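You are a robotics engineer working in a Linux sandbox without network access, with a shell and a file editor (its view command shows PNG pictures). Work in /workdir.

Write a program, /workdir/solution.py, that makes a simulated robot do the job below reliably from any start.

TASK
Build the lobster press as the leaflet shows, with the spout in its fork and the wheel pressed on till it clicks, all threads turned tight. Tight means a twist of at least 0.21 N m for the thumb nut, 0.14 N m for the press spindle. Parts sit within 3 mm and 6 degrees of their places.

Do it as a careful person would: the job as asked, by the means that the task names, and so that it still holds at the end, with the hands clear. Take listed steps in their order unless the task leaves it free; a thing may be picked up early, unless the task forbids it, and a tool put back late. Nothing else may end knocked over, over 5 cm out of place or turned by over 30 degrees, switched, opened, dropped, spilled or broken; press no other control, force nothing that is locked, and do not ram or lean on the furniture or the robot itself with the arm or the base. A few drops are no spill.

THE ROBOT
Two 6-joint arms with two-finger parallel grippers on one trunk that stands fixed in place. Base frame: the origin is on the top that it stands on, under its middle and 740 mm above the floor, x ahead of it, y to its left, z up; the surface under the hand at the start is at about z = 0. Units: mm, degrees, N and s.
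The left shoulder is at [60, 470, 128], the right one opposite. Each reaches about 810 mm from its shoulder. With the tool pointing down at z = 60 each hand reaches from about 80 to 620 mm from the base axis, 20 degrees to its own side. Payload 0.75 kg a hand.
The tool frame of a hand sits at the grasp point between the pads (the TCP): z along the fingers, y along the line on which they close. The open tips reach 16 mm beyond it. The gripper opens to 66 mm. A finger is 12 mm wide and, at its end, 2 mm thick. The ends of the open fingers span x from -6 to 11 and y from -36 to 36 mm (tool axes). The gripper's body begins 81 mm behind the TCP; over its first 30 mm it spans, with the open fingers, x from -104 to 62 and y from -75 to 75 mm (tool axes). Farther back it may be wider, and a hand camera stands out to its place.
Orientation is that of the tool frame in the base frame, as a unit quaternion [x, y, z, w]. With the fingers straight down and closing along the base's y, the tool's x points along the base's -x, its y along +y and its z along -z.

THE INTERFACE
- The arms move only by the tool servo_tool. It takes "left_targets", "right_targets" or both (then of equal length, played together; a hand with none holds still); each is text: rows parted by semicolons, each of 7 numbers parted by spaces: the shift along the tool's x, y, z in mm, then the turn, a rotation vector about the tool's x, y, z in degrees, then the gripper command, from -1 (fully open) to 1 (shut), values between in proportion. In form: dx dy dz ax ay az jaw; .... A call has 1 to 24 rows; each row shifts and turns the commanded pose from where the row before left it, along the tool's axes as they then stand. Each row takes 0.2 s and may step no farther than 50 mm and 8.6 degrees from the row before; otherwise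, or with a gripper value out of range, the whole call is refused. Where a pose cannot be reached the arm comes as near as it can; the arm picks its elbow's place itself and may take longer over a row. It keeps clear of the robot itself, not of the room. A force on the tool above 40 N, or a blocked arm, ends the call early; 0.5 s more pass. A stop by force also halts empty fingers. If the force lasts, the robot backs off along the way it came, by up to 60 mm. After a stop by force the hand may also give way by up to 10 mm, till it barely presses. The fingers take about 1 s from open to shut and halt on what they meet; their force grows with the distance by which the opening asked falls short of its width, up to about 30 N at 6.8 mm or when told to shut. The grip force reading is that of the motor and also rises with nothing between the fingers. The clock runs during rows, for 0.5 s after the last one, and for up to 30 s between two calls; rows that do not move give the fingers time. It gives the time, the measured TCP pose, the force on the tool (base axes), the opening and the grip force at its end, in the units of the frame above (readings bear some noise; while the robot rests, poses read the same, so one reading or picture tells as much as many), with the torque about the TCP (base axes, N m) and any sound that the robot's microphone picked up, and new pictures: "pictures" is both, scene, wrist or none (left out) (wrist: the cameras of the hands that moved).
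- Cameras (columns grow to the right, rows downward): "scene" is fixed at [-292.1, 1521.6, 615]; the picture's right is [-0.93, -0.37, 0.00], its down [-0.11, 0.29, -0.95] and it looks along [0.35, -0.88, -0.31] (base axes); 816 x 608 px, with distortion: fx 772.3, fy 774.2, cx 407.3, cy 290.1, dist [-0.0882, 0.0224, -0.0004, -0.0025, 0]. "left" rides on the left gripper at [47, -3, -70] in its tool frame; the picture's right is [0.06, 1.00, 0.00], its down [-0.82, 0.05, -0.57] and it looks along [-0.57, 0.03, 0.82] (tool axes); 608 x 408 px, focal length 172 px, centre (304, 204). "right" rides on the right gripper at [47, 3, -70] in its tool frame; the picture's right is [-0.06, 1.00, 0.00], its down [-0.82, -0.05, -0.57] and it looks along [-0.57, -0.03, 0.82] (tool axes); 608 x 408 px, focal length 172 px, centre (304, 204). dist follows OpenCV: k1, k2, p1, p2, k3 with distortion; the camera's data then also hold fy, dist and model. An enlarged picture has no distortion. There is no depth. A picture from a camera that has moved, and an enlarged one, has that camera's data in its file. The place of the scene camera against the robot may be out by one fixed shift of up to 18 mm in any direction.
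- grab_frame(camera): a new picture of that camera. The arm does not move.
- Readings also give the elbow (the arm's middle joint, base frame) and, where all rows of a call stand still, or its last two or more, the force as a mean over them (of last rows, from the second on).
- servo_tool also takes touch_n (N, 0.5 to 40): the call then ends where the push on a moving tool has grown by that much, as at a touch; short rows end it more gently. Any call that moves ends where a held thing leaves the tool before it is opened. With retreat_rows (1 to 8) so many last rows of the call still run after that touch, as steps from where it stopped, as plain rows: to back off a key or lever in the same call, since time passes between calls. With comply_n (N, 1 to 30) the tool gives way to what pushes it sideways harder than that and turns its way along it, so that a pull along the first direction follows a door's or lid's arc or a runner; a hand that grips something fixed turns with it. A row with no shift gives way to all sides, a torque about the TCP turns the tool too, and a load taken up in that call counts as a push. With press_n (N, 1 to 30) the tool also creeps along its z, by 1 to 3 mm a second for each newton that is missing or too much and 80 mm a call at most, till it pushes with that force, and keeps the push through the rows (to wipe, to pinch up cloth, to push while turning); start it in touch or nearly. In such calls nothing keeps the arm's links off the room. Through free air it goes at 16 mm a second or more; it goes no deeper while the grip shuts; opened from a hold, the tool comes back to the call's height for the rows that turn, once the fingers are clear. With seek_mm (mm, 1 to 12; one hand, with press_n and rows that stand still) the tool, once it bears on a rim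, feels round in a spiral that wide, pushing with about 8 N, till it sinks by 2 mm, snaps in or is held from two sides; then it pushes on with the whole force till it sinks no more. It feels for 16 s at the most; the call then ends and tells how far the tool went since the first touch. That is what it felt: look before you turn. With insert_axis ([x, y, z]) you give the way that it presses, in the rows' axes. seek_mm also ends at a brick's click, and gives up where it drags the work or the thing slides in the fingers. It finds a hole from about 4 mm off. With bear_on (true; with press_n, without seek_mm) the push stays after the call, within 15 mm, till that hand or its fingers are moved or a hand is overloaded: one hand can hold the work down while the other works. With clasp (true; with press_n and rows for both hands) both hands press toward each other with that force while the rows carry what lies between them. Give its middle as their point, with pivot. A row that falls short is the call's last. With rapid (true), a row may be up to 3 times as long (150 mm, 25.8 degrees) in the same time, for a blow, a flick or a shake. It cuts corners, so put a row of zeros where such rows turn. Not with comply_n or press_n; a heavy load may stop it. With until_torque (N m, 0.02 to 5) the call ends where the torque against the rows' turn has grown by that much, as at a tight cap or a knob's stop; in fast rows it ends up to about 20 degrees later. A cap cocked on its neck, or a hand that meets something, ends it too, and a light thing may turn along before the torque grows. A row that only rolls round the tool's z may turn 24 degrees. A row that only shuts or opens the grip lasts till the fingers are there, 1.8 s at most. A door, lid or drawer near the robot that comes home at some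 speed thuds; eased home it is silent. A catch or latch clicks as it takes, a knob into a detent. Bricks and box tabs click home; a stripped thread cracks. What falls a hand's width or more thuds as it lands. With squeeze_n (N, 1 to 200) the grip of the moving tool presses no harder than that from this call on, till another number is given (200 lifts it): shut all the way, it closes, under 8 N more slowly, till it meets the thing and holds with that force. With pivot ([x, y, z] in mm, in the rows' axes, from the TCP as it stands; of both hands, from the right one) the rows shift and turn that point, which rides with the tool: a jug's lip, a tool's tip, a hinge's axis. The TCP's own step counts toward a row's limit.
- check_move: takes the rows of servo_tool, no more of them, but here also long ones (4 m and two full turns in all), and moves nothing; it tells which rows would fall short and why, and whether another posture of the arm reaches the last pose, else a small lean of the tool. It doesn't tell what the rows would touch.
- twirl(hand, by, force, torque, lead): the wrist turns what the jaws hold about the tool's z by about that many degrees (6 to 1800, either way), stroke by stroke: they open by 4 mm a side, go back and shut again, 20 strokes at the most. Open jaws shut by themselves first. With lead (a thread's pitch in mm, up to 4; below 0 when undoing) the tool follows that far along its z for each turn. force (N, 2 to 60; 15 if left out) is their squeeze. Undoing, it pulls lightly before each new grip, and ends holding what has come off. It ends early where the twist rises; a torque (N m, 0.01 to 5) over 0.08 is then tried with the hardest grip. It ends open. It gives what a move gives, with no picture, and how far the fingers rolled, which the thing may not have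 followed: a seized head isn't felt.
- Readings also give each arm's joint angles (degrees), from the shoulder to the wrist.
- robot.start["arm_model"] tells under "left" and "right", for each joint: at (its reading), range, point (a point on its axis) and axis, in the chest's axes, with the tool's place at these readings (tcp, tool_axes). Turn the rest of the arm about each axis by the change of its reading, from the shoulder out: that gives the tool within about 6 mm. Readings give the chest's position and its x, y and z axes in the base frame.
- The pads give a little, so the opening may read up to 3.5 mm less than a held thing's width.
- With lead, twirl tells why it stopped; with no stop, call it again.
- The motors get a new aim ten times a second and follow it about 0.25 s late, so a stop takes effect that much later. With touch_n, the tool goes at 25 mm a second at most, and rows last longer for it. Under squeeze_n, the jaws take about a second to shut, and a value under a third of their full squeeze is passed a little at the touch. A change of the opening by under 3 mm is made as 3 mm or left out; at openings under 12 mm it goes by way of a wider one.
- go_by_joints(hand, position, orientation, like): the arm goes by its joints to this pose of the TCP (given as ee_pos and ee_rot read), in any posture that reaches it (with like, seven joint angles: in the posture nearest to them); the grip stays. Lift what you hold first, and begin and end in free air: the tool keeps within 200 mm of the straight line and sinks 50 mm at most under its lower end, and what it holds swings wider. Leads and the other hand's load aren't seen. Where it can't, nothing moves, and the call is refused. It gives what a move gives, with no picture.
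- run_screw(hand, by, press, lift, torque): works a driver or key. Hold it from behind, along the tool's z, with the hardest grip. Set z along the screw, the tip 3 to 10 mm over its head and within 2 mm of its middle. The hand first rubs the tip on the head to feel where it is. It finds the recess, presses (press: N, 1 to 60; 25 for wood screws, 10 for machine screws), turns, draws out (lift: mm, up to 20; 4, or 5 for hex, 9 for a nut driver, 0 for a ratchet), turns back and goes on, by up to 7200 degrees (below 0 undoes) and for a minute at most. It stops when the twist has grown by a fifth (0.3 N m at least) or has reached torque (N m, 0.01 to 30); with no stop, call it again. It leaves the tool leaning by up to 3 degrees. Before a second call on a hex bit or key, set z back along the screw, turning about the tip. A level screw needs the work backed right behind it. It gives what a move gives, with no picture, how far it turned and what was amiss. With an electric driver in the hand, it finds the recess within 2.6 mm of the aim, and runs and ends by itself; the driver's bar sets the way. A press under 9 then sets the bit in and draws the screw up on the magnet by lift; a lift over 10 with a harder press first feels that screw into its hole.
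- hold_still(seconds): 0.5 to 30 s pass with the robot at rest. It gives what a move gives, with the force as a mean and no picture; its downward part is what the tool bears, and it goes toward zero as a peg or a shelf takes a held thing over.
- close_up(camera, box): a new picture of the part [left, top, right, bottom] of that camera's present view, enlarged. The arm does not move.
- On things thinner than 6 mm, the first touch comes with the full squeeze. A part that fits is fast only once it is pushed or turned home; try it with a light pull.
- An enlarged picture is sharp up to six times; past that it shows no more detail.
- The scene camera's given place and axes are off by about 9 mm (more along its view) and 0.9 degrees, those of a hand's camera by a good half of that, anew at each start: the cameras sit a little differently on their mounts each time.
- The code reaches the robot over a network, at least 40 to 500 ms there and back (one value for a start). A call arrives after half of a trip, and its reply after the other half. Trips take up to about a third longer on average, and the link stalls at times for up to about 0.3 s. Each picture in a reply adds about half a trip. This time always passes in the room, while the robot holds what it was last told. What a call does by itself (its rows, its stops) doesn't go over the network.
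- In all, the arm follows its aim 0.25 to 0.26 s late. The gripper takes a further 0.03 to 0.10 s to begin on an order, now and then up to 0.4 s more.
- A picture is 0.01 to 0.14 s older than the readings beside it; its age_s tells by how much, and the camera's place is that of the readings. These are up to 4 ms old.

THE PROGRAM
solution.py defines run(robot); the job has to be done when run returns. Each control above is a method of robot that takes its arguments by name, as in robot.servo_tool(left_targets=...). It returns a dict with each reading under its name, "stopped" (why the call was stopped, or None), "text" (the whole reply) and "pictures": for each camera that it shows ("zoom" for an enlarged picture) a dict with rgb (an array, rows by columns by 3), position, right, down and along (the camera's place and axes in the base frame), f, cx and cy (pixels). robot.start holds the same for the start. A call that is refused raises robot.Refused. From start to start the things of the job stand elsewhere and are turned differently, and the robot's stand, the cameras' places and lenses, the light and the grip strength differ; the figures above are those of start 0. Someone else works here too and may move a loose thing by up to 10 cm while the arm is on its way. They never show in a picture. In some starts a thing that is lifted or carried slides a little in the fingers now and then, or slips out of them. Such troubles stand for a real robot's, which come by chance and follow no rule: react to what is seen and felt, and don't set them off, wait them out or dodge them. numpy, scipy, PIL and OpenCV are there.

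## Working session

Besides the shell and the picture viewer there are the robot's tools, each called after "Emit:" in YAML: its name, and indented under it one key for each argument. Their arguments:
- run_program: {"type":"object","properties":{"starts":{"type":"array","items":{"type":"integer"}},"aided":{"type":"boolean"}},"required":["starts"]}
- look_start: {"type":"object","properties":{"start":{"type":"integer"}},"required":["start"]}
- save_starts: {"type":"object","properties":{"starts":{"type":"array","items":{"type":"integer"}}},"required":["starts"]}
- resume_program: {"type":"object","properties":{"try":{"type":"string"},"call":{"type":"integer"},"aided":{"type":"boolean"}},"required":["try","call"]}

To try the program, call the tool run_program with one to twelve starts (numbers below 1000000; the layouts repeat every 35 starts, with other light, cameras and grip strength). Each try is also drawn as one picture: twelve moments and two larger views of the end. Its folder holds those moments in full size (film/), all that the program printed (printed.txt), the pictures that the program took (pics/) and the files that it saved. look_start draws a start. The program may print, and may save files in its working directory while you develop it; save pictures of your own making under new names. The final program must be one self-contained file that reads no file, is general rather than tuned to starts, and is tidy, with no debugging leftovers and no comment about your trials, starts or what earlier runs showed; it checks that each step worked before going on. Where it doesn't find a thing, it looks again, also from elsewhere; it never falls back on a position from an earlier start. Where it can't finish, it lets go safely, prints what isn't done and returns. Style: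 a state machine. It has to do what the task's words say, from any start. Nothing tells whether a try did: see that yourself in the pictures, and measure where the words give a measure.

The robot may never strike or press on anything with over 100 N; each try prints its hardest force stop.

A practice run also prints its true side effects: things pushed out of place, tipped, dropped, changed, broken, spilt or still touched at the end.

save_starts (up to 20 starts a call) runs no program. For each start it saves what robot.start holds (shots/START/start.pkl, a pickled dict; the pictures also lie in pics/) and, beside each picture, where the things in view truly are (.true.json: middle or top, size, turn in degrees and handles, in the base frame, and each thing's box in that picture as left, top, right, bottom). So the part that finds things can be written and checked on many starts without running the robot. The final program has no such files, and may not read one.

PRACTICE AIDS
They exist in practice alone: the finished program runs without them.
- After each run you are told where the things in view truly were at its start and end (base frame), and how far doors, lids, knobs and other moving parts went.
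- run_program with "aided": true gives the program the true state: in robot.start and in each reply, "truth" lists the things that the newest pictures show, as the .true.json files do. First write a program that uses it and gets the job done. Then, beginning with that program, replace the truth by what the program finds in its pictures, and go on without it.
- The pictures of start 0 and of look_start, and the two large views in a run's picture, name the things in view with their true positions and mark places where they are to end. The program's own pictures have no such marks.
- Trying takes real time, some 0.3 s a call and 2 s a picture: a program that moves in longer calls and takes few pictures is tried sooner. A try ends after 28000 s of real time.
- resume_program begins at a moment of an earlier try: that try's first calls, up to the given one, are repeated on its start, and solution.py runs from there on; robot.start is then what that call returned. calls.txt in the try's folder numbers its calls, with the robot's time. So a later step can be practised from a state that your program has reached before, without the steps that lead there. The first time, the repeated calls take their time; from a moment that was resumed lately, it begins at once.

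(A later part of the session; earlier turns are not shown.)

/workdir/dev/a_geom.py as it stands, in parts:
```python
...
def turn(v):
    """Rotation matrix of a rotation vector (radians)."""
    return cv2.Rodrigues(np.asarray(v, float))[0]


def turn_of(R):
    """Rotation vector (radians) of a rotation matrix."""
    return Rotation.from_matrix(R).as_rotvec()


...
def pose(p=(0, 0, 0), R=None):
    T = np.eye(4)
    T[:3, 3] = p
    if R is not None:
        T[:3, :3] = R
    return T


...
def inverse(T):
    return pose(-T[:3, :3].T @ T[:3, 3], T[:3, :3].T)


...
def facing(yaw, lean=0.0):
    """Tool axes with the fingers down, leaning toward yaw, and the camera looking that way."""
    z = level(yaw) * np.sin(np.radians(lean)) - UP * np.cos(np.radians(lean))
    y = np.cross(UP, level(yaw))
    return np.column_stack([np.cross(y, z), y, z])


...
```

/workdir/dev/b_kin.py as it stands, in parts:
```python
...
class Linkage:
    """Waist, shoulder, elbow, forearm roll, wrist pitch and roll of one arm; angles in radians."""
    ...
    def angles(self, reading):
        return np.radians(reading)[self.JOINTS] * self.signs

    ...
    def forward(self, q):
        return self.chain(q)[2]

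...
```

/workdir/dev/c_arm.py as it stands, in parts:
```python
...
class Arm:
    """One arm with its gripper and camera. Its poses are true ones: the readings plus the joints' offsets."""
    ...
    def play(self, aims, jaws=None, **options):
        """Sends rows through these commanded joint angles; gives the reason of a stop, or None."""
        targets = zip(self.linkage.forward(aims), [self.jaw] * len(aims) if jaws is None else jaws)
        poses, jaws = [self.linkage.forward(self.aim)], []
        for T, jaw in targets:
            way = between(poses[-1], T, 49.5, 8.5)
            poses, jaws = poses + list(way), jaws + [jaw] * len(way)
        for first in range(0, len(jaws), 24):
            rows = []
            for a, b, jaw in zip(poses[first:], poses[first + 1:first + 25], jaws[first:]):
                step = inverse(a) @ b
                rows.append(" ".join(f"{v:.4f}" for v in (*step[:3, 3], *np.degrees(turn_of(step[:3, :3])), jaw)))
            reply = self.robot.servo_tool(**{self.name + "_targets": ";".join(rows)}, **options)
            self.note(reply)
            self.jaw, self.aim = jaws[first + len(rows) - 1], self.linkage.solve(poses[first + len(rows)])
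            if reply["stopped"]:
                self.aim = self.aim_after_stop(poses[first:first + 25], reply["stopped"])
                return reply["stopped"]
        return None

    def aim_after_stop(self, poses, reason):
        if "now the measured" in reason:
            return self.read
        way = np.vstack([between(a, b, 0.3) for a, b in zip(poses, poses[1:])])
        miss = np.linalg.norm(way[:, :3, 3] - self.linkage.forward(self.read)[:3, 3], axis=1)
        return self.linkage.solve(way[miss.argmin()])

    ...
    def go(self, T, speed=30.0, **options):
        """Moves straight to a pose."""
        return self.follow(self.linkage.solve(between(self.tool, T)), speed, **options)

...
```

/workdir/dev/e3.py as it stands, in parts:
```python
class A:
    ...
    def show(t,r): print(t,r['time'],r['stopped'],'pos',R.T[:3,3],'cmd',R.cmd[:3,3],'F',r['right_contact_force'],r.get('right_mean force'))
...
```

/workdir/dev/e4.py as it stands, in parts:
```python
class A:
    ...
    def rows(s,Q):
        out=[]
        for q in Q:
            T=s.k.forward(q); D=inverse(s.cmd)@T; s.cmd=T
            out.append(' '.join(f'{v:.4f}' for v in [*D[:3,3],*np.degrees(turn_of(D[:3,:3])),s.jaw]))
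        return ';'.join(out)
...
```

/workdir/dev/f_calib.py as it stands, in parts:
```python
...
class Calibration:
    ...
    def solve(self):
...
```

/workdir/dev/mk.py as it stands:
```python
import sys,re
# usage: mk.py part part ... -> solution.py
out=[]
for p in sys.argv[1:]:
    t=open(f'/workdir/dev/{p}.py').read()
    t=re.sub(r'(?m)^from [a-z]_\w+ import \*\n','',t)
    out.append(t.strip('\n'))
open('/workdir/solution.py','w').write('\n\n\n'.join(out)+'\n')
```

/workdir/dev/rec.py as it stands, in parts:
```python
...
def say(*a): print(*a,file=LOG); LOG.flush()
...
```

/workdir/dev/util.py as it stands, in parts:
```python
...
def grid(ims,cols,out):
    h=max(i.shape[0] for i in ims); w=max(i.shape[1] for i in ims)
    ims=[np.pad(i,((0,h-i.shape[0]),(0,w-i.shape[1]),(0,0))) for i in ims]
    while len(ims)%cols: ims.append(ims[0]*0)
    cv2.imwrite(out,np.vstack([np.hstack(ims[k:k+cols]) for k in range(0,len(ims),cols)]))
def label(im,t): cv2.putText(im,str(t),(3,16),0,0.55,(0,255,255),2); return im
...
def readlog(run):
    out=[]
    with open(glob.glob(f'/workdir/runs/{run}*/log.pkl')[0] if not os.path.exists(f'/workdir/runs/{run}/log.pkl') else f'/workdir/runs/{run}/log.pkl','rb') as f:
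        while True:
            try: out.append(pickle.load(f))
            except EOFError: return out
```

Emit:
run_program:
  starts: [0,2,5,10,13,21]

```text
start 0: the program ran to its end; ended at 91 s after 51 calls; force stops 0; side effects: none; picture: runs/010_start0/film.png
truly, at the start (base frame, mm): press base middle [272.0, 55.0, 92.0], turned 161.0 degrees; juice pot middle [267.0, 390.0, 36.0], turned -80.0 degrees; shell basket middle [279.0, 267.0, 46.0], turned -91.0 degrees; plunger middle [440.0, 385.0, 25.0], turned -91.0 degrees; column middle [453.0, -125.0, 72.0], turned -90.0 degrees; column middle [453.0, -200.0, 72.0], turned -90.0 degrees; yoke middle [368.0, -200.0, 25.0], turned -90.0 degrees; thumb nut middle [293.0, -305.0, 18.0], turned -49.0 degrees; thumb nut middle [277.0, -197.0, 18.0], turned 88.0 degrees; press spindle middle [418.0, -318.0, 19.0], turned -100.0 degrees; hand wheel middle [402.0, 261.0, 19.0], turned -174.0 degrees; peg drainer middle [363.0, -200.0, 17.0], turned -90.0 degrees; pot tray middle [351.0, 327.0, 8.0], turned -91.0 degrees; lobster press leaflet middle [615.0, -12.0, 133.0], turned -89.0 degrees
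truly, at the end (base frame, mm): press base middle [272.0, 55.0, 92.0], turned 161.0 degrees; juice pot middle [267.0, 390.0, 36.0], turned -80.0 degrees; shell basket middle [279.0, 267.0, 46.0], turned -91.0 degrees; plunger middle [440.0, 385.0, 25.0], turned -91.0 degrees; column middle [453.0, -125.0, 72.0], turned -90.0 degrees; column middle [453.0, -200.0, 72.0], turned -90.0 degrees; yoke middle [368.0, -200.0, 25.0], turned -90.0 degrees; thumb nut middle [293.0, -305.0, 18.0], turned -49.0 degrees; thumb nut middle [277.0, -197.0, 18.0], turned 88.0 degrees; press spindle middle [418.0, -318.0, 19.0], turned -100.0 degrees; hand wheel middle [402.0, 261.0, 19.0], turned -174.0 degrees; pot tray middle [351.0, 327.0, 8.0], turned -91.0 degrees; peg drainer middle [363.0, -200.0, 17.0], turned -90.0 degrees
[270.52  53.62   0.  ] 160.70885098654733

start 2: the program ran to its end; ended at 88 s after 51 calls; force stops 0; side effects: none; picture: runs/010_start2/film.png
truly, at the start (base frame, mm): press base middle [355.0, 94.0, 92.0], turned -166.0 degrees; juice pot middle [322.0, 388.0, 35.0], turned -89.0 degrees; shell basket middle [282.0, 260.0, 46.0], turned 124.0 degrees; plunger middle [447.0, 396.0, 25.0], turned -89.0 degrees; column middle [453.0, -125.0, 72.0], turned -90.0 degrees; column middle [453.0, -200.0, 72.0], turned -90.0 degrees; yoke middle [371.0, -263.0, 25.0], turned 112.0 degrees; thumb nut middle [337.0, -128.0, 18.0], turned -5.0 degrees; thumb nut middle [246.0, -305.0, 18.0], turned 93.0 degrees; press spindle middle [453.0, -275.0, 44.0], turned -90.0 degrees; hand wheel middle [460.0, 260.0, 20.0], turned -89.0 degrees; peg drainer middle [363.0, -200.0, 17.0], turned -90.0 degrees; pot tray middle [361.0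, 334.0, 8.0], turned -89.0 degrees; lobster press leaflet middle [613.0, -17.0, 133.0], turned -90.0 degrees
truly, at the end (base frame, mm): press base middle [355.0, 94.0, 92.0], turned -166.0 degrees; juice pot middle [322.0, 388.0, 35.0], turned -89.0 degrees; shell basket middle [282.0, 260.0, 46.0], turned 124.0 degrees; plunger middle [447.0, 396.0, 25.0], turned -89.0 degrees; column middle [453.0, -125.0, 72.0], turned -90.0 degrees; column middle [453.0, -200.0, 72.0], turned -90.0 degrees; yoke middle [371.0, -263.0, 25.0], turned 112.0 degrees; thumb nut middle [337.0, -128.0, 18.0], turned -5.0 degrees; thumb nut middle [246.0, -305.0, 18.0], turned 93.0 degrees; press spindle middle [453.0, -275.0, 44.0], turned -90.0 degrees; hand wheel middle [460.0, 260.0, 20.0], turned -89.0 degrees; lobster press leaflet middle [613.0, -17.0, 133.0], turned -90.0 degrees; peg drainer middle [363.0, -200.0, 17.0], turned -90.0 degrees; pot tray middle [361.0, 334.0, 8.0], turned -89.0 degrees
[354.54  93.92   0.  ] -165.98458587725784

start 5: the program ran to its end; ended at 88 s after 50 calls; force stops 0; side effects: none; picture: runs/010_start5/film.png
truly, at the start (base frame, mm): press base middle [308.0, 120.0, 92.0], turned -1.0 degrees; juice pot middle [325.0, 395.0, 35.0], turned -90.0 degrees; shell basket middle [293.0, 278.0, 46.0], turned -90.0 degrees; plunger middle [451.0, 400.0, 25.0], turned -90.0 degrees; column middle [456.0, -117.0, 72.0], turned -89.0 degrees; column middle [457.0, -192.0, 72.0], turned -89.0 degrees; yoke middle [354.0, -78.0, 24.0], turned 68.0 degrees; thumb nut middle [214.0, -188.0, 14.0], turned 51.0 degrees; thumb nut middle [293.0, -277.0, 18.0], turned 171.0 degrees; press spindle middle [491.0,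 -242.0, 19.0], turned -63.0 degrees; hand wheel middle [431.0, 282.0, 19.0], turned -90.0 degrees; peg drainer middle [368.0, -194.0, 17.0], turned -89.0 degrees; pot tray middle [363.0, 340.0, 8.0], turned -90.0 degrees; lobster press leaflet middle [623.0, 130.0, 133.0], turned -91.0 degrees
truly, at the end (base frame, mm): press base middle [308.0, 120.0, 92.0], turned -1.0 degrees; juice pot middle [325.0, 395.0, 35.0], turned -90.0 degrees; shell basket middle [293.0, 278.0, 46.0], turned -90.0 degrees; plunger middle [451.0, 400.0, 25.0], turned -90.0 degrees; column middle [456.0, -117.0, 72.0], turned -89.0 degrees; column middle [457.0, -192.0, 72.0], turned -89.0 degrees; yoke middle [354.0, -78.0, 24.0], turned 68.0 degrees; thumb nut middle [214.0, -188.0, 14.0], turned 51.0 degrees; thumb nut middle [293.0, -277.0, 18.0], turned 171.0 degrees; press spindle middle [491.0, -242.0, 19.0], turned -63.0 degrees; hand wheel middle [431.0, 282.0, 19.0], turned -90.0 degrees; peg drainer middle [368.0, -194.0, 17.0], turned -89.0 degrees; pot tray middle [363.0, 340.0, 8.0], turned -90.0 degrees
[302.83 120.09   0.  ] -1.2855024600239469

start 10: the program crashed; ended at 46 s after 36 calls; force stops 0; side effects: none; picture: runs/010_start10/film.png
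truly, at the start (base frame, mm): press base middle [266.0, 97.0, 92.0], turned -12.0 degrees; juice pot middle [316.0, 392.0, 35.0], turned -86.0 degrees; shell basket middle [291.0, 273.0, 46.0], turned -86.0 degrees; plunger middle [441.0, 404.0, 25.0], turned -86.0 degrees; column middle [453.0, -125.0, 72.0], turned -90.0 degrees; column middle [453.0, -200.0, 72.0], turned -90.0 degrees; yoke middle [321.0, -194.0, 20.0], turned 3.0 degrees; thumb nut middle [318.0, -101.0, 18.0], turned -104.0 degrees; thumb nut middle [311.0, -284.0, 18.0], turned -59.0 degrees; press spindle middle [645.0, -249.0, 15.0], turned 0.0 degrees; hand wheel middle [460.0, 203.0, 16.0], turned 7.0 degrees; peg drainer middle [363.0, -200.0, 17.0], turned -90.0 degrees; pot tray middle [357.0, 339.0, 8.0], turned -86.0 degrees; lobster press leaflet middle [632.0, 105.0, 133.0], turned -89.0 degrees
truly, at the end (base frame, mm): press base middle [266.0, 97.0, 92.0], turned -12.0 degrees; juice pot middle [316.0, 392.0, 35.0], turned -86.0 degrees; shell basket middle [291.0, 273.0, 46.0], turned -86.0 degrees; plunger middle [441.0, 404.0, 25.0], turned -86.0 degrees; column middle [453.0, -125.0, 72.0], turned -90.0 degrees; column middle [453.0, -200.0, 72.0], turned -90.0 degrees; yoke middle [321.0, -194.0, 20.0], turned 3.0 degrees; thumb nut middle [318.0, -101.0, 18.0], turned -104.0 degrees; thumb nut middle [311.0, -284.0, 18.0], turned -59.0 degrees; press spindle middle [645.0, -249.0, 15.0], turned 0.0 degrees; hand wheel middle [460.0, 203.0, 16.0], turned 7.0 degrees; pot tray middle [357.0, 339.0, 8.0], turned -86.0 degrees; peg drainer middle [363.0, -200.0, 17.0], turned -90.0 degrees; lobster press leaflet middle [632.0, 105.0, 133.0], turned -89.0 degrees
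Traceback (most recent call last):
  File "solution.py", line 1085, in run
    room.travel(a,T); e=gap(a.tool,T); robot.tag='cal'
    ~~~~~~~~~~~^^^^^
  File "solution.py", line 920, in travel
    raise Trouble(f"the {arm.name} arm was stopped on its way: {stop}")
<run_path>.Trouble: the right arm was stopped on its way: stopped in row 9 (right hand): the arm was blocked (hand on the other arm); the commanded pose is now the measured one

start 13: the program ran to its end; ended at 97 s after 50 calls; force stops 0; side effects: none; picture: runs/010_start13/film.png
truly, at the start (base frame, mm): press base middle [357.0, 52.0, 92.0], turned -26.0 degrees; juice pot middle [313.0, 367.0, 35.0], turned -84.0 degrees; shell basket middle [293.0, 248.0, 46.0], turned -84.0 degrees; plunger middle [438.0, 385.0, 25.0], turned -84.0 degrees; column middle [453.0, -125.0, 72.0], turned -90.0 degrees; column middle [453.0, -200.0, 72.0], turned -90.0 degrees; yoke middle [369.0, -285.0, 24.0], turned -83.0 degrees; thumb nut middle [289.0, -282.0, 18.0], turned -33.0 degrees; thumb nut middle [214.0, -213.0, 14.0], turned 47.0 degrees; press spindle middle [307.0, -116.0, 19.0], turned -37.0 degrees; hand wheel middle [430.0, 241.0, 19.0], turned -70.0 degrees; peg drainer middle [363.0, -200.0, 17.0], turned -90.0 degrees; lobster press leaflet middle [616.0, 80.0, 133.0], turned -90.0 degrees; pot tray middle [356.0, 316.0, 8.0], turned -84.0 degrees
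truly, at the end (base frame, mm): press base middle [357.0, 52.0, 92.0], turned -26.0 degrees; juice pot middle [313.0, 367.0, 35.0], turned -84.0 degrees; shell basket middle [293.0, 248.0, 46.0], turned -84.0 degrees; plunger middle [438.0, 385.0, 25.0], turned -84.0 degrees; column middle [453.0, -125.0, 72.0], turned -90.0 degrees; column middle [453.0, -200.0, 72.0], turned -90.0 degrees; yoke middle [369.0, -285.0, 24.0], turned -83.0 degrees; thumb nut middle [289.0, -282.0, 18.0], turned -33.0 degrees; thumb nut middle [214.0, -213.0, 14.0], turned 47.0 degrees; press spindle middle [307.0, -116.0, 19.0], turned -37.0 degrees; hand wheel middle [430.0, 241.0, 19.0], turned -70.0 degrees; pot tray middle [356.0, 316.0, 8.0], turned -84.0 degrees; lobster press leaflet middle [616.0, 80.0, 133.0], turned -90.0 degrees; napkin middle [310.0, 641.0, 16.0], its own corners [[349.0, 653.0, 1.0], [399.0, 598.0, 15.0], [298.0, 469.0, 1.0], [214.0, 746.0, 1.0]], 37% lying open
[359.74  52.23   0.  ] -26.196980490784036

start 21: the program ran to its end; ended at 98 s after 47 calls; force stops 0; side effects: none; picture: runs/010_start21/film.png
truly, at the start (base frame, mm): press base middle [368.0, 37.0, 92.0], turned -170.0 degrees; juice pot middle [324.0, 391.0, 35.0], turned -89.0 degrees; shell basket middle [294.0, 274.0, 46.0], turned -89.0 degrees; plunger middle [449.0, 399.0, 25.0], turned -89.0 degrees; column middle [456.0, -117.0, 72.0], turned -89.0 degrees; column middle [457.0, -192.0, 72.0], turned -89.0 degrees; yoke middle [372.0, -193.0, 25.0], turned -89.0 degrees; thumb nut middle [301.0, -293.0, 18.0], turned -158.0 degrees; thumb nut middle [274.0, -188.0, 18.0], turned 25.0 degrees; press spindle middle [309.0, -99.0, 19.0],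 turned -19.0 degrees; hand wheel middle [434.0, 265.0, 19.0], turned -119.0 degrees; peg drainer middle [367.0, -193.0, 17.0], turned -89.0 degrees; pot tray middle [362.0, 338.0, 8.0], turned -89.0 degrees; lobster press leaflet middle [627.0, 87.0, 133.0], turned -88.0 degrees
truly, at the end (base frame, mm): press base middle [368.0, 37.0, 92.0], turned -170.0 degrees; juice pot middle [324.0, 391.0, 35.0], turned -89.0 degrees; shell basket middle [294.0, 274.0, 46.0], turned -89.0 degrees; plunger middle [449.0, 399.0, 25.0], turned -89.0 degrees; column middle [456.0, -117.0, 72.0], turned -89.0 degrees; column middle [457.0, -192.0, 72.0], turned -89.0 degrees; yoke middle [372.0, -193.0, 25.0], turned -89.0 degrees; thumb nut middle [301.0, -293.0, 18.0], turned -158.0 degrees; thumb nut middle [274.0, -188.0, 18.0], turned 25.0 degrees; press spindle middle [309.0, -99.0, 19.0], turned -19.0 degrees; hand wheel middle [434.0, 265.0, 19.0], turned -119.0 degrees; pot tray middle [362.0, 338.0, 8.0], turned -89.0 degrees; peg drainer middle [367.0, -193.0, 17.0], turned -89.0 degrees; lobster press leaflet middle [627.0, 87.0, 133.0], turned -88.0 degrees; napkin middle [310.0, 641.0, 16.0], its own corners [[349.0, 653.0, 1.0], [399.0, 598.0, 15.0], [298.0, 469.0, 1.0], [214.0, 746.0, 1.0]], 37% lying open
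[375.95  37.78   0.  ] -169.13592013739327
```

```bash
cd /workdir && for s in 0 21 10; do cat runs/010_start$s/dev.txt | sed -E 's/([0-9]\.[0-9]{2})[0-9]+/\1/g'; done; cat >> dev/util.py <<'E'
def pics(log,tag=None):
    out=[]
    for i,(n,k,r) in enumerate(log):
        for c,p in r['pictures'].items():
            if tag is None or r['tag']==tag:
                p=dict(p); p['rgb']=cv2.imdecode(np.frombuffer(p['rgb'],np.uint8),1); p['call']=i; p['cam']=k.get('camera',c); p['tag']=r['tag']; out.append(p)
    return out
E
cat > dev/show.py <<'E'
import sys; sys.path.insert(0,'/workdir/dev')
from util import *
# show.py run cols scale (tag | call numbers)
run,cols,sc=sys.argv[1],int(sys.argv[2]),float(sys.argv[3]); P=pics(readlog(run)); sel=sys.argv[4:]
P=[p for p in P if p['tag'] in sel or str(p['call']) in sel or any('-' in s and int(s.split('-')[0])<=p['call']<=int(s.split('-')[1]) for s in sel)]
grid([label(cv2.resize(p['rgb'][:,:,::-1],None,fx=sc,fy=sc,interpolation=cv2.INTER_AREA if sc<1 else cv2.INTER_CUBIC).copy(),f"{p['call']} {p['tag']}") for p in P],cols,'/workdir/v/a.png')
E
python3 dev/show.py 010_start21 4 0.6 cal survey
```

```text
left 0 t 7.0 err [-0.2   0.86 -1.68] True 0.84 [ 0.   -0.11 -0.11  2.66 -0.83  1.04] [283.5  63.8   0. ] 162.16 2.20
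left 1 t 11.4 err [-38.89  -7.2  -33.51] True 0.84 [ 0.   -0.03 -0.04  2.36 -1.23  1.24] [283.39  61.66   0.  ] 162.02 0.36
left 2 t 17.8 err [ -3.7   73.14 -12.58] True 0.88 [-0.    0.22 -0.32  2.52 -1.02  0.78] [285.11  62.     0.  ] 162.60 0.38
left 3 t 19.7 err [-112.62  126.71  -38.96] True 0.9 [ 0.    0.31 -0.45  2.52 -0.95  0.79] [285.29  61.79   0.  ] 162.60 0.52
left 4 t 21.5 err [-84.52  31.54 -26.28] True 0.90 [-0.    0.3  -0.42  2.52 -0.95  0.82] [285.17  61.95   0.  ] 162.55 0.44
left 5 t 25.1 err [-47.35  54.33 -13.4 ] True 0.80 [ 0.    0.31 -0.44  2.51 -0.97  0.87] [285.13  61.74   0.  ] 162.48 0.48
right 0 t 44.4 err [-0.05 -2.29  4.52] True 0.90 [ 0.62  0.2  -0.25 -1.27  1.37 -1.14] [268.62  53.     0.  ] 160.19 0.46
right 1 t 48.9 err [-0.03  0.67  0.81] True 0.94 [ 0.26  0.16 -0.17 -0.78  1.2  -1.84] [270.    53.53   0.  ] 160.47 0.44
right 2 t 55.5 err [-37.85  16.55  23.33] True 0.84 [ 0.2   0.09 -0.1  -0.72  1.25 -1.93] [269.58  53.22   0.  ] 160.46 0.50
right 3 t 60.1 err [-123.63  -54.92   -0.81] True 0.92 [ 0.18 -0.04  0.14 -0.68  1.1  -1.98] [269.35  52.95   0.  ] 160.52 0.44
right 4 t 64.8 err [-78.66  20.46  22.52] True 0.92 [ 0.1  -0.01  0.12 -0.66  1.08 -2.1 ] [269.81  53.12   0.  ] 160.61 0.77
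right 5 t 68.4 err [-131.84   36.29   11.01] True 0.93 [ 0.04  0.2  -0.25 -0.64  1.26 -2.18] [270.59  53.59   0.  ] 160.68 0.53
left [-2.08  0.41 -0.57  2.51 -0.89  0.64] [-1.86  1.92 -0.18 -0.3   0.1  -0.66]
right [ 0.05  0.21 -0.26 -0.64  1.26 -2.18] [ 0.18 -3.61 -0.42  1.02  0.19  0.1 ]
left 0.84 [-0.73 -0.53 -0.74 -0.03  0.08 -0.14]
left 0.85 [ 0.25  0.11  0.35  0.05 -0.12 -0.  ]
left 0.88 [-0.17 -0.03  0.04 -0.08  0.04  0.01]
left 0.89 [ 0.26 -0.24  0.13 -0.05 -0.02  0.  ]
left 0.89 [ 0.33  0.17  0.01 -0.05 -0.09  0.  ]
left 0.78 [ 0.03  0.3  -0.05  0.1   0.01  0.04]
right 0.90 [ 0.46  0.07  0.13  0.17 -0.09 -0.22]
right 0.94 [0.05 0.36 0.05 0.15 0.07 0.02]
right 0.83 [-0.02  0.52  0.18  0.23 -0.12 -0.24]
right 0.92 [-0.3  -0.4  -0.25  0.05 -0.03  0.1 ]
right 0.92 [-1.25 -0.06 -0.87  0.03  0.12  0.18]
right 0.93 [ 0.57  0.84 -0.04  0.03  0.08  0.11]
left 0 t 6.5 err [-0.32 -1.04  0.05] True 0.75 [ 0.   -0.16 -0.17 -0.06 -1.21 -0.02] [368.73  35.11   0.  ] -170.85 1.30
left 1 t 11.6 err [-3.05 -5.25 -3.74] True 0.81 [-0.   -0.21 -0.13  0.13 -1.4  -1.06] [371.48  35.72   0.  ] -169.65 0.36
left 2 t 19.2 err [-9.66 18.8   0.43] True 0.75 [ 0.    0.01 -0.37  0.43 -1.27 -1.46] [374.74  36.59   0.  ] -169.07 0.38
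left 3 t 23.6 err [-19.26  -3.1   -9.1 ] True 0.80 [ 0.   -0.14 -0.15  0.46 -1.36 -1.39] [374.64  37.01   0.  ] -169.14 0.42
left 4 t 29.1 err [-1.07  3.29 -4.13] True 0.76 [ 0.   -0.08 -0.17  0.45 -1.35 -1.43] [374.77  36.95   0.  ] -169.09 0.40
left 5 t 37.9 err [-6.97  8.72 -6.92] True 0.76 [ 0.   -0.07 -0.16  0.46 -1.38 -1.41] [374.78  36.66   0.  ] -169.15 0.24
right 0 t 51.0 err [-1.05 -0.73  5.28] True 0.66 [ 2.28  0.4  -0.82 -1.62 -1.45  5.37] [376.97  38.05   0.  ] -168.79 0.62
right 1 t 55.2 err [-1.99  0.64 -0.24] True 0.66 [ 1.58 -0.29 -0.86 -0.57 -1.57  4.41] [375.19  36.51   0.  ] -168.92 0.44
right 2 t 62.7 err [ 2.17 -1.88  3.01] True 0.84 [-0.2  -0.11 -0.51  1.18 -1.68  2.22] [378.01  38.04   0.  ] -168.30 0.52
right 3 t 67.0 err [ 0.48  1.93 -2.2 ] True 0.85 [-0.32 -0.09 -0.47  1.43 -1.58  2.71] [376.4   37.31   0.  ] -168.71 0.52
right 4 t 72.7 err [-1.91 -0.67  0.34] True 0.87 [-0.45  0.05 -0.45  1.51 -1.67  2.5 ] [376.38  37.47   0.  ] -168.78 0.54
right 5 t 81.5 err [ 0.23 -0.78  4.18] True 0.87 [-0.54  0.07 -0.4   1.65 -1.73  2.42] [376.48  37.53   0.  ] -168.77 0.53
left [ 0.2  -0.12 -0.1   0.43 -1.4  -1.29] [-2.81 -1.38  8.44 -0.16 -0.05 -0.57]
right [-0.63  0.21 -0.3   1.78 -1.93  2.96] [ 3.99  0.78 -3.27  0.09  0.76  0.22]
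left 0.74 [-0.28  0.09 -0.39 -0.12 -0.1   0.01]
left 0.81 [ 0.6   0.58 -0.22  0.16 -0.36  0.01]
left 0.75 [ 0.01  0.02  0.73 -0.02  0.04  0.09]
left 0.78 [ 0.58  0.06 -0.16  0.12 -0.01  0.08]
left 0.76 [ 0.41  0.21  0.31  0.04 -0.08 -0.  ]
left 0.76 [-0.23 -0.55  0.17  0.08  0.06  0.14]
right 0.90 [ 0.1   0.53 -0.47  0.13 -0.04 -0.14]
right 0.91 [-0.5   0.05  0.17  0.17  0.08  0.1 ]
right 0.84 [ 0.45  0.22 -0.3   0.03 -0.09  0.03]
right 0.86 [ 0.26 -0.51 -0.22 -0.44 -0.02 -0.19]
right 0.85 [-0.2   0.23  0.11  0.02  0.02  0.03]
right 0.89 [ 0.31 -0.17  0.26 -0.01  0.07 -0.04]
left 0 t 7.5 err [ 1.9   2.36 -2.53] True 0.81 [ 0.   -0.35 -0.25 -2.79  1.35 -1.12] [257.93  90.1    0.  ] -10.81 1.39
left 1 t 11.0 err [-46.53   5.97 -34.95] True 0.74 [-0.   -0.14 -0.49 -3.6   1.33  0.87] [254.67  87.82   0.  ] -12.91 0.31
left 2 t 15.5 err [ 22.49 105.15 -37.81] True 0.85 [ 0.   -0.2  -0.46 -3.81  1.4   1.45] [253.71  87.56   0.  ] -13.51 0.43
left 3 t 17.1 err [-96.78 160.34 -68.43] True 0.85 [ 0.   -0.22 -0.42 -3.8   1.4   1.47] [253.88  87.79   0.  ] -13.54 0.38
left 4 t 18.6 err [-71.14  59.75 -54.  ] True 0.85 [ 0.   -0.24 -0.4  -3.8   1.4   1.47] [253.98  87.89   0.  ] -13.56 0.62
left 5 t 22.6 err [-59.11  48.46 -26.48] True 0.77 [ 0.   -0.24 -0.4  -3.79  1.43  1.44] [254.09  88.05   0.  ] -13.49 0.43
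right 0 t 30.7 err [ 1.33 -2.25  0.86] True 0.87 [ 0.32  0.05  0.09 -1.05  0.25  0.25] [265.02  93.78   0.  ] -11.82 0.40
right 1 t 34.9 err [-9.95  4.75 -2.09] True 0.91 [ 0.5   0.06  0.03 -1.43  0.36  0.55] [265.3   93.91   0.  ] -11.77 0.52
right 2 t 39.0 err [-81.68  35.72  22.36] True 0.93 [ 0.55  0.04  0.02 -1.47  0.36  0.64] [265.07  93.85   0.  ] -11.83 0.46
right 3 t 41.8 err [-59.14 -66.05   0.05] True 0.92 [ 0.56  0.07 -0.02 -1.48  0.38  0.66] [265.12  93.91   0.  ] -11.84 0.55
   # 36 STOP stopped in row 9 (right hand): the arm was blocked (hand on the other arm); the commanded pose is now the measured one
```

View /workdir/v/a.png

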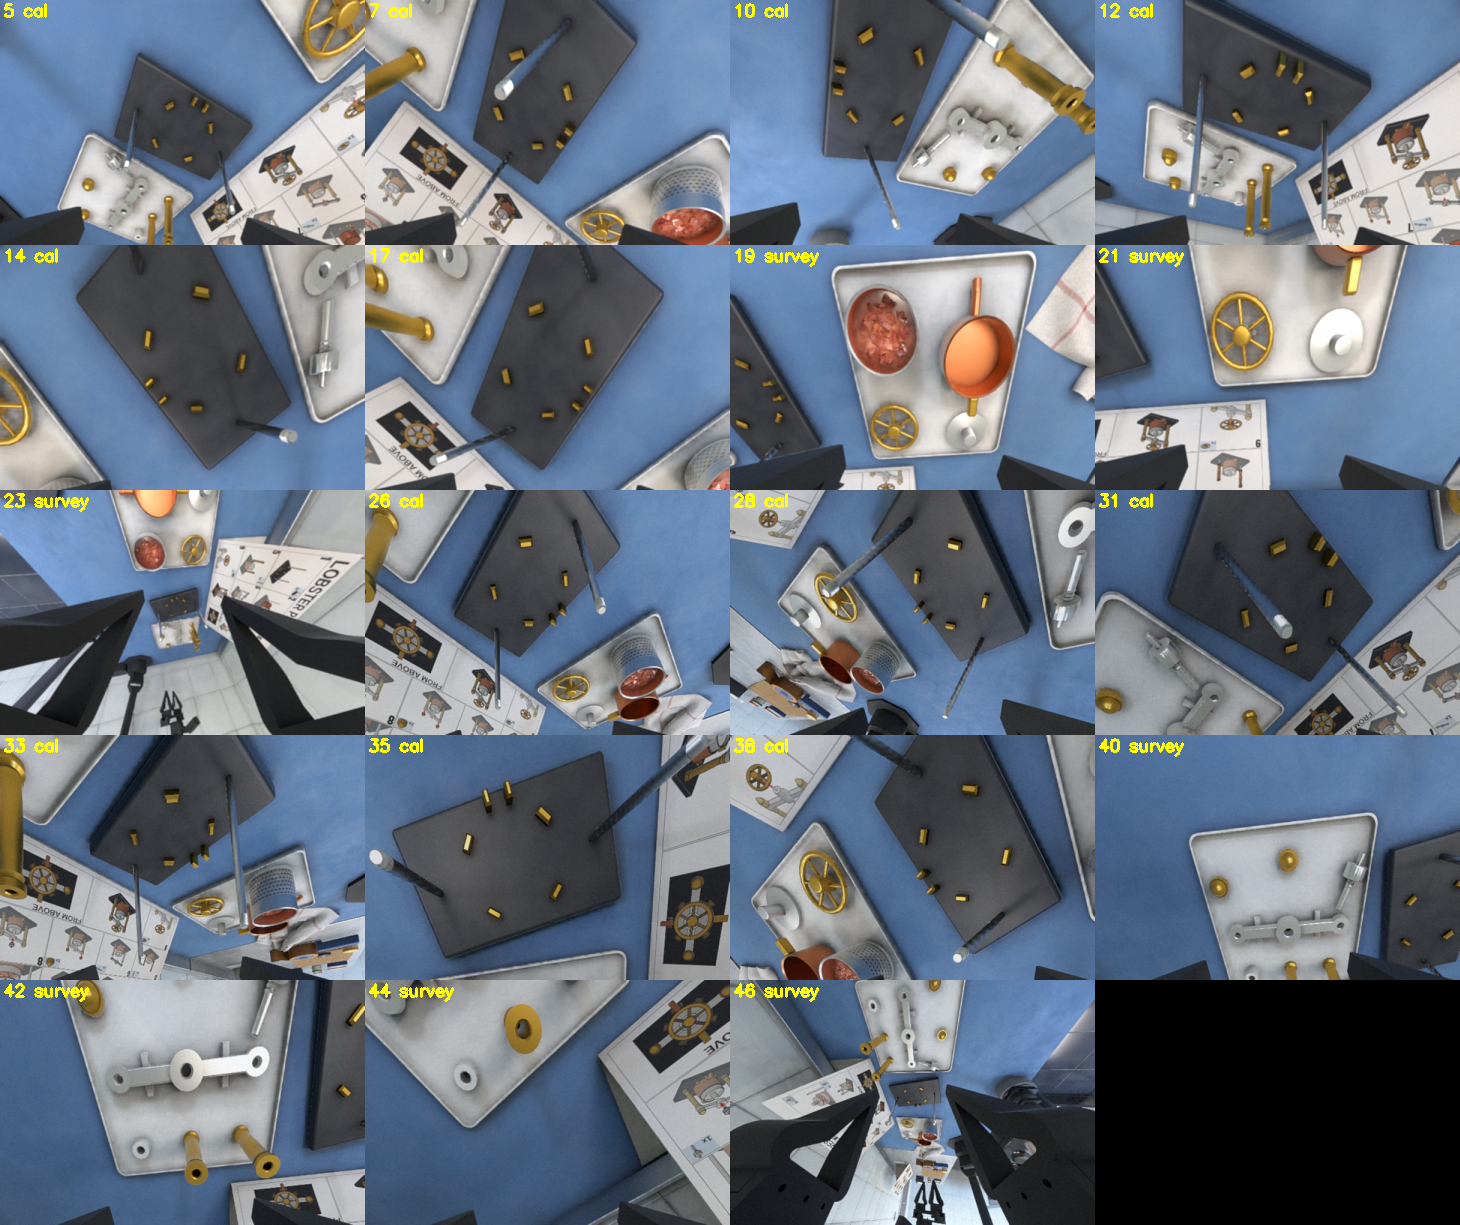

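```bash
cd /workdir && cat > /tmp/t8.py <<'E'
import sys; sys.path.insert(0,'/workdir/dev')
from util import *
log=readlog('010_start0'); st=log[0][2]; h='left'
k=Linkage(st['arm_model'][h],np.array([0,0,128.])); cmd=k.forward(k.first)
for i,(n,a,r) in enumerate(log[:18]):
    if h+'_targets' not in a: continue
    Q=[]
    for row in a[h+'_targets'].split(';'):
        v=np.array(row.split(),float); cmd=cmd@pose(v[:3],turn(np.radians(v[3:6]))); Q.append(k.solve(cmd))
    print(i,len(Q),r['time'],'cmd',np.degrees(Q[-1]),'meas',np.degrees(k.angles(r[h+'_joint angles'])),[l for l in r['text'].split('\n') if ':' not in l or 'short' in l or 'reach' in l])
    if i in (6,): print(np.degrees(Q)); print(r['text'][:300])
E
python3 /tmp/t8.py
```

```text
1 1 1.2 cmd [-49.96   6.47  74.29   0.01 100.56 -49.73] meas [-50.    5.9  75.3   0.1 100.1 -49.7] []
4 9 7.0 cmd [-59.17  -1.59  65.59  -0.24  94.46   0.19] meas [-59.1  -0.7  65.8  -0.   94.7  -0.1] []
6 14 11.4 cmd [ -88.24   -2.23   88.79   29.24   89.22 -127.61] meas [-76.7  -1.5  79.3  17.8  91.6 -76.2] ["left hand out of reach, approached as far as the arm can: row 9 (row 9: the arm would meet the robot's body; short by 7.0 mm and 5.0 degrees)"]
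[[ -60.22   -1.58   67.17    1.17   94.3    -4.93]
 [ -62.36   -1.63   68.82    3.3    93.91  -14.26]
 [ -64.51   -1.68   70.48    5.46   93.52  -23.69]
 [ -66.69   -1.73   72.16    7.64   93.12  -33.22]
 [ -68.89   -1.78   73.86    9.85   92.72  -42.84]
 [ -71.11   -1.84   75.57   12.07   92.32  -52.55]
 [ -73.34   -1.89   77.29   14.31   91.91  -62.35]
 [ -75.6    -1.94   79.03   16.57   91.5   -72.23]
 [ -77.87   -2.     80.79   18.85   91.09  -82.18]
 [ -80.16   -2.05   82.55   21.14   90.67  -92.2 ]
 [ -82.46   -2.1    84.32   23.44   90.26 -102.26]
 [ -84.77   -2.15   86.1    25.75   89.84 -112.38]
 [ -87.08   -2.21   87.89   28.07   89.43 -122.52]
 [ -88.24   -2.23   88.79   29.24   89.22 -127.61]]
time: 11.4
left_ee_pos: [206.9, 114.4, 306.6]
left_ee_rot: [-0.015, 0.984, -0.053, 0.171]
left_contact_force: [1.7, -2.7, 1.6]
left_wrist_torque: [-0.02, 0.04, 0.01]
left_gripper_width: 66.0
left_grip_force: 0.0
left_joint angles: [76.7, -1.5, 0.0, 79.3, -17.8, 91.6, 76.2]
left_elbow: [72.1, 420.2, 
8 24 16.4 cmd [-40.19  -0.89  87.91 -27.58  88.63 101.63] meas [-56.8  29.5  36.1  -5.  125.5  57.2] ['left hand out of reach, approached as far as the arm can: row 17 (row 17: joint 5 at its end (1 is at the shoulder); short by 3.0 mm and 4.0 degrees)']
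9 3 17.8 cmd [-35.14  -0.85  88.89 -33.84  88.47 125.73] meas [-54.   26.5  40.3  -7.7 120.   77.8] []
11 17 19.7 cmd [-62.05 -47.38 137.94  -0.9   37.9   -2.26] meas [-55.2  30.9  31.8  -5.6 125.7  73.9] ['left hand out of reach, approached as far as the arm can: row 1 (row 1: joint 5 at its end (1 is at the shoulder); short by 6.0 mm and 3.0 degrees)']
13 22 21.5 cmd [-66.22  -7.22  91.67  -0.41  81.2  144.8 ] meas [-55.5  31.1  31.7  -5.1 125.7  74.4] ['left hand out of reach, approached as far as the arm can: row 1 (row 1: joint 5 at its end (1 is at the shoulder); short by 13.0 mm and 7.0 degrees)']
15 24 23.3 cmd [-55.24   0.18  78.33  -4.33  87.36 -34.87] meas [-54.8  31.1  33.   -5.5 125.7  70.3] ['left hand out of reach, approached as far as the arm can: row 1 (row 1: joint 5 at its end (1 is at the shoulder); short by 4.0 mm and 3.0 degrees)']
16 8 25.1 cmd [-54.1  -12.97  99.76  -4.76  69.84 -91.49] meas [-50.4  32.7  33.1 -11.  125.6  36.1] ['left hand out of reach, approached as far as the arm can: row 5 (row 5: joint 5 at its end (1 is at the shoulder); short by 4.0 mm and 4.0 degrees)']
```

```bash
cd /workdir && python3 - <<'E'
t=open('/workdir/dev/c_arm.py').read()
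t=t.replace('''            if reply["stopped"]:
                self.aim = self.aim_after_stop(poses[first:first + 25], reply["stopped"])
                return reply["stopped"]
''','''            stop = reply["stopped"] or next((s for s in reply["text"].split("\\n") if "out of reach" in s), None)
            if stop:
                self.aim = self.aim_after_stop(poses[first:first + 25], stop)
                return stop
''').replace('''if "now the measured" in reason:''','''if "on the row's line" not in reason:''')
open('/workdir/dev/c_arm.py','w').write(t)
E
cat > dev/e6.py <<'E'
def run(robot):
    import re
    arms=[Arm(robot,n) for n in ('left','right')]; L,R=arms; out=[]
    R.go(pose((300,-330,280),facing(20)))
    def check(a,poses):
        P=[a.linkage.forward(a.aim)]+list(poses); rows=[]
        for A,B in zip(P,P[1:]):
            D=inverse(A)@B; rows.append(' '.join(f'{v:.3f}' for v in (*D[:3,3],*np.degrees(turn_of(D[:3,:3])),-1)))
        return robot.check_move(**{a.name+'_targets':';'.join(rows)})['text']
    for a,s in ((L,1),(R,-1)):
      if a is R: L.go(pose((300,330,280),facing(-20)))
      for z in (30,150,300):
        for y in (220,120,40,-40) if a is L else (120,40):
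            for yaw in (-70,0,80,-160):
                poses=[pose((x,s*y,z),facing(s*yaw)) for x in range(280,40,-10)]
                t=check(a,poses); say(a.name,z,y,yaw,t.replace('\n',' | ')[:260]); out.append((a.name,poses,t))
    pickle.dump(out,open('chk.pkl','wb'))
E
python3 dev/mk.py a_geom b_kin c_arm rec e6
```

```text
(no output)
```

Emit:
run_program:
  starts: [0]

```text
start 0: the program ran to its end; ended at 23 s after 74 calls; force stops 0; side effects: none; picture: runs/011_start0/film.png
truly, at the start (base frame, mm): press base middle [272.0, 55.0, 92.0], turned 161.0 degrees; juice pot middle [267.0, 390.0, 36.0], turned -80.0 degrees; shell basket middle [279.0, 267.0, 46.0], turned -91.0 degrees; plunger middle [440.0, 385.0, 25.0], turned -91.0 degrees; column middle [453.0, -125.0, 72.0], turned -90.0 degrees; column middle [453.0, -200.0, 72.0], turned -90.0 degrees; yoke middle [368.0, -200.0, 25.0], turned -90.0 degrees; thumb nut middle [293.0, -305.0, 18.0], turned -49.0 degrees; thumb nut middle [277.0, -197.0, 18.0], turned 88.0 degrees; press spindle middle [418.0, -318.0, 19.0], turned -100.0 degrees; hand wheel middle [402.0, 261.0, 19.0], turned -174.0 degrees; peg drainer middle [363.0, -200.0, 17.0], turned -90.0 degrees; pot tray middle [351.0, 327.0, 8.0], turned -91.0 degrees; lobster press leaflet middle [615.0, -12.0, 133.0], turned -89.0 degrees
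truly, at the end (base frame, mm): press base middle [272.0, 55.0, 92.0], turned 161.0 degrees; juice pot middle [267.0, 390.0, 36.0], turned -80.0 degrees; shell basket middle [279.0, 267.0, 46.0], turned -91.0 degrees; plunger middle [440.0, 385.0, 25.0], turned -91.0 degrees; column middle [453.0, -125.0, 72.0], turned -90.0 degrees; column middle [453.0, -200.0, 72.0], turned -90.0 degrees; yoke middle [368.0, -200.0, 25.0], turned -90.0 degrees; thumb nut middle [293.0, -305.0, 18.0], turned -49.0 degrees; thumb nut middle [277.0, -197.0, 18.0], turned 88.0 degrees; press spindle middle [418.0, -318.0, 19.0], turned -100.0 degrees; hand wheel middle [402.0, 261.0, 19.0], turned -174.0 degrees; pot tray middle [351.0, 327.0, 8.0], turned -91.0 degrees; peg drainer middle [363.0, -200.0, 17.0], turned -90.0 degrees; napkin middle [310.0, 641.0, 16.0], its own corners [[349.0, 653.0, 1.0], [399.0, 598.0, 15.0], [298.0, 469.0, 1.0], [214.0, 746.0, 1.0]], 37% lying open
```

```bash
cd /workdir && head -3 runs/011_start0/dev.txt; cat runs/011_start0/dev.txt | sed -E 's/(left|right) hand would fall short: //; s/would meet the robot.s body/BODY/g; s/the arm //g' | cut -c1-95
```

```text
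left 30 220 -70 left hand would fall short: row 18, 19, 20, 21, 22, 23, 24 (row 18: the arm would meet the robot's body; short by 9.0 mm and 0.0 degrees; no clear posture reaches the last pose from here; it does with the tool turned by [-10.0, 28.0, -1.0] degrees about the ba
left 30 220 0 left hand would fall short: row 18, 19, 20, 21, 22, 23, 24 (row 18: the arm would meet the robot's body; short by 9.0 mm and 0.0 degrees; no clear posture reaches the last pose from here; it does with the tool turned by [-21.0, 21.0, -1.0] degrees about the ba
left 30 220 80 left hand would fall short: row 18, 19, 20, 21, 22, 23, 24 (row 18: the arm would meet the robot's body; short by 7.0 mm and 0.0 degrees; no clear posture reaches the last pose from here; it does with the tool turned by [-17.0, 25.0, -1.0] degrees about the ba
left 30 220 -70 row 18, 19, 20, 21, 22, 23, 24 (row 18: BODY; short by 9.0 mm and 0.0 degrees; 
left 30 220 0 row 18, 19, 20, 21, 22, 23, 24 (row 18: BODY; short by 9.0 mm and 0.0 degrees; no
left 30 220 80 row 18, 19, 20, 21, 22, 23, 24 (row 18: BODY; short by 7.0 mm and 0.0 degrees; n
left 30 220 -160 row 18, 19, 20, 21, 22, 23, 24 (row 18: BODY; short by 9.0 mm and 0.0 degrees;
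left 30 120 -70 row 16, 17, 18, 19, 20, 21, 22, 23, 24 (row 16: BODY; short by 11.0 mm and 0.0 
left 30 120 0 row 16, 17, 18, 19, 20, 21, 22, 23, 24 (row 16: BODY; short by 12.0 mm and 0.0 de
left 30 120 80 row 16, 17, 18, 19, 20, 21, 22, 23, 24 (row 16: BODY; short by 12.0 mm and 0.0 d
left 30 120 -160 row 16, 17, 18, 19, 20, 21, 22, 23, 24 (row 16: BODY; short by 11.0 mm and 0.0
left 30 40 -70 row 14, 15, 16, 17, 18, 19, 20, 21, 22, 23, 24 (row 14: BODY; short by 11.0 mm a
left 30 40 0 row 14, 15, 16, 17, 18, 19, 20, 21, 22, 23, 24 (row 14: BODY; short by 10.0 mm and
left 30 40 80 row 14, 15, 16, 17, 18, 19, 20, 21, 22, 23, 24 (row 14: BODY; short by 9.0 mm and
left 30 40 -160 row 14, 15, 16, 17, 18, 19, 20, 21, 22, 23, 24 (row 14: BODY; short by 10.0 mm 
left 30 -40 -70 row 12, 13, 14, 15, 16, 17, 18, 19, 20, 21, 22, 23, 24 (row 12: BODY; short by 
left 30 -40 0 row 12, 13, 14, 15, 16, 17, 18, 19, 20, 21, 22, 23, 24 (row 12: BODY; short by 9.
left 30 -40 80 row 12, 13, 14, 15, 16, 17, 18, 19, 20, 21, 22, 23, 24 (row 12: BODY; short by 9
left 30 -40 -160 row 12, 13, 14, 15, 16, 17, 18, 19, 20, 21, 22, 23, 24 (row 12: BODY; short by
left 150 220 -70 row 18, 19, 20, 21, 22, 23, 24 (row 18: BODY; short by 10.0 mm and 0.0 degrees
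left 150 220 0 row 18, 19, 20, 21, 22, 23, 24 (row 18: BODY; short by 9.0 mm and 0.0 degrees; n
left 150 220 80 row 18, 19, 20, 21, 22, 23, 24 (row 18: BODY; short by 8.0 mm and 0.0 degrees; 
left 150 220 -160 row 18, 19, 20, 21, 22, 23, 24 (row 18: BODY; short by 10.0 mm and 0.0 degree
left 150 120 -70 row 16, 17, 18, 19, 20, 21, 22, 23, 24 (row 16: BODY; short by 12.0 mm and 0.0
left 150 120 0 row 16, 17, 18, 19, 20, 21, 22, 23, 24 (row 16: BODY; short by 13.0 mm and 0.0 d
left 150 120 80 row 16, 17, 18, 19, 20, 21, 22, 23, 24 (row 16: BODY; short by 13.0 mm and 0.0 
left 150 120 -160 row 16, 17, 18, 19, 20, 21, 22, 23, 24 (row 16: BODY; short by 12.0 mm and 0.
left 150 40 -70 row 14, 15, 16, 17, 18, 19, 20, 21, 22, 23, 24 (row 14: BODY; short by 12.0 mm 
left 150 40 0 row 14, 15, 16, 17, 18, 19, 20, 21, 22, 23, 24 (row 14: BODY; short by 11.0 mm an
left 150 40 80 row 14, 15, 16, 17, 18, 19, 20, 21, 22, 23, 24 (row 14: BODY; short by 11.0 mm a
left 150 40 -160 row 14, 15, 16, 17, 18, 19, 20, 21, 22, 23, 24 (row 14: BODY; short by 11.0 mm
left 150 -40 -70 row 12, 13, 14, 15, 16, 17, 18, 19, 20, 21, 22, 23, 24 (row 12: BODY; short by
left 150 -40 0 row 12, 13, 14, 15, 16, 17, 18, 19, 20, 21, 22, 23, 24 (row 12: BODY; short by 9
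left 150 -40 80 row 12, 13, 14, 15, 16, 17, 18, 19, 20, 21, 22, 23, 24 (row 12: BODY; short by 
left 150 -40 -160 row 12, 13, 14, 15, 16, 17, 18, 19, 20, 21, 22, 23, 24 (row 12: BODY; short b
left 300 220 -70 row 18, 19, 20, 21, 22, 23, 24 (row 18: BODY; short by 12.0 mm and 0.0 degrees
left 300 220 0 row 18, 19, 20, 21, 22, 23, 24 (row 18: BODY; short by 11.0 mm and 0.0 degrees; 
left 300 220 80 row 18, 19, 20, 21, 22, 23, 24 (row 18: BODY; short by 9.0 mm and 0.0 degrees; 
left 300 220 -160 row 18, 19, 20, 21, 22, 23, 24 (row 18: BODY; short by 12.0 mm and 0.0 degree
left 300 120 -70 row 15, 16, 17, 18, 19, 20, 21, 22, 23, 24 (row 15: BODY; short by 5.0 mm and 
left 300 120 0 row 15, 16, 17, 18, 19, 20, 21, 22, 23, 24 (row 15: BODY; short by 4.0 mm and 0.
left 300 120 80 row 15, 16, 17, 18, 19, 20, 21, 22, 23, 24 (row 15: BODY; short by 4.0 mm and 0
left 300 120 -160 row 15, 16, 17, 18, 19, 20, 21, 22, 23, 24 (row 15: BODY; short by 4.0 mm and
left 300 40 -70 row 1, 13, 14, 15, 16, 17, 18, 19, 20, 21, 22, 23, 24 (row 1: joint 5 at its en
left 300 40 0 row 1, 13, 14, 15, 16, 17, 18, 19, 20, 21, 22, 23, 24 (row 1: joint 5 at its end 
left 300 40 80 row 1, 14, 15, 16, 17, 18, 19, 20, 21, 22, 23, 24 (row 1: joint 5 at its end (1 
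left 300 40 -160 row 1, 14, 15, 16, 17, 18, 19, 20, 21, 22, 23, 24 (row 1: joint 5 at its end (
left 300 -40 -70 row 1, 2, 3, 4, 5, 6, 7, 8, 9, 10, 11, 12, 13, 14, 15, 16, 17, 18, 19, 20, 21,
left 300 -40 0 row 1, 2, 3, 4, 5, 6, 7, 8, 9, 10, 11, 12, 13, 14, 15, 16, 17, 18, 19, 20, 21, 2
left 300 -40 80 row 1, 2, 3, 4, 5, 6, 7, 8, 9, 10, 11, 12, 13, 14, 15, 16, 17, 18, 19, 20, 21, 
left 300 -40 -160 row 1, 2, 3, 4, 5, 6, 7, 8, 9, 10, 11, 12, 13, 14, 15, 16, 17, 18, 19, 20, 21
right 30 120 -70 row 16, 17, 18, 19, 20, 21, 22, 23, 24 (row 16: BODY; short by 12.0 mm and 0.0
right 30 120 0 row 16, 17, 18, 19, 20, 21, 22, 23, 24 (row 16: BODY; short by 12.0 mm and 0.0 d
right 30 120 80 row 16, 17, 18, 19, 20, 21, 22, 23, 24 (row 16: BODY; short by 12.0 mm and 0.0 
right 30 120 -160 row 16, 17, 18, 19, 20, 21, 22, 23, 24 (row 16: BODY; short by 12.0 mm and 0.
right 30 40 -70 row 14, 15, 16, 17, 18, 19, 20, 21, 22, 23, 24 (row 14: BODY; short by 12.0 mm 
right 30 40 0 row 14, 15, 16, 17, 18, 19, 20, 21, 22, 23, 24 (row 14: BODY; short by 12.0 mm an
right 30 40 80 row 14, 15, 16, 17, 18, 19, 20, 21, 22, 23, 24 (row 14: BODY; short by 12.0 mm a
right 30 40 -160 row 14, 15, 16, 17, 18, 19, 20, 21, 22, 23, 24 (row 14: BODY; short by 12.0 mm
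right 150 120 -70 row 15, 16, 17, 18, 19, 20, 21, 22, 23, 24 (row 15: BODY; short by 4.0 mm and
right 150 120 0 row 15, 16, 17, 18, 19, 20, 21, 22, 23, 24 (row 15: BODY; short by 4.0 mm and 0
right 150 120 80 row 15, 16, 17, 18, 19, 20, 21, 22, 23, 24 (row 15: BODY; short by 4.0 mm and 
right 150 120 -160 row 15, 16, 17, 18, 19, 20, 21, 22, 23, 24 (row 15: BODY; short by 4.0 mm an
right 150 40 -70 row 14, 15, 16, 17, 18, 19, 20, 21, 22, 23, 24 (row 14: BODY; short by 13.0 mm
right 150 40 0 row 14, 15, 16, 17, 18, 19, 20, 21, 22, 23, 24 (row 14: BODY; short by 13.0 mm a
right 150 40 80 row 14, 15, 16, 17, 18, 19, 20, 21, 22, 23, 24 (row 14: BODY; short by 13.0 mm 
right 150 40 -160 row 14, 15, 16, 17, 18, 19, 20, 21, 22, 23, 24 (row 14: BODY; short by 13.0 m
right 300 120 -70 row 15, 16, 17, 18, 19, 20, 21, 22, 23, 24 (row 15: BODY; short by 5.0 mm and
right 300 120 0 row 15, 16, 17, 18, 19, 20, 21, 22, 23, 24 (row 15: BODY; short by 5.0 mm and 0
right 300 120 80 row 15, 16, 17, 18, 19, 20, 21, 22, 23, 24 (row 15: BODY; short by 5.0 mm and 
right 300 120 -160 row 15, 16, 17, 18, 19, 20, 21, 22, 23, 24 (row 15: BODY; short by 5.0 mm an
right 300 40 -70 row 1, 13, 14, 15, 16, 17, 18, 19, 20, 21, 22, 23, 24 (row 1: joint 5 at its e
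right 300 40 0 row 1, 13, 14, 15, 16, 17, 18, 19, 20, 21, 22, 23, 24 (row 1: joint 5 at its end
right 300 40 80 row 1, 13, 14, 15, 16, 17, 18, 19, 20, 21, 22, 23, 24 (row 1: joint 5 at its en
right 300 40 -160 row 1, 13, 14, 15, 16, 17, 18, 19, 20, 21, 22, 23, 24 (row 1: joint 5 at its 
```

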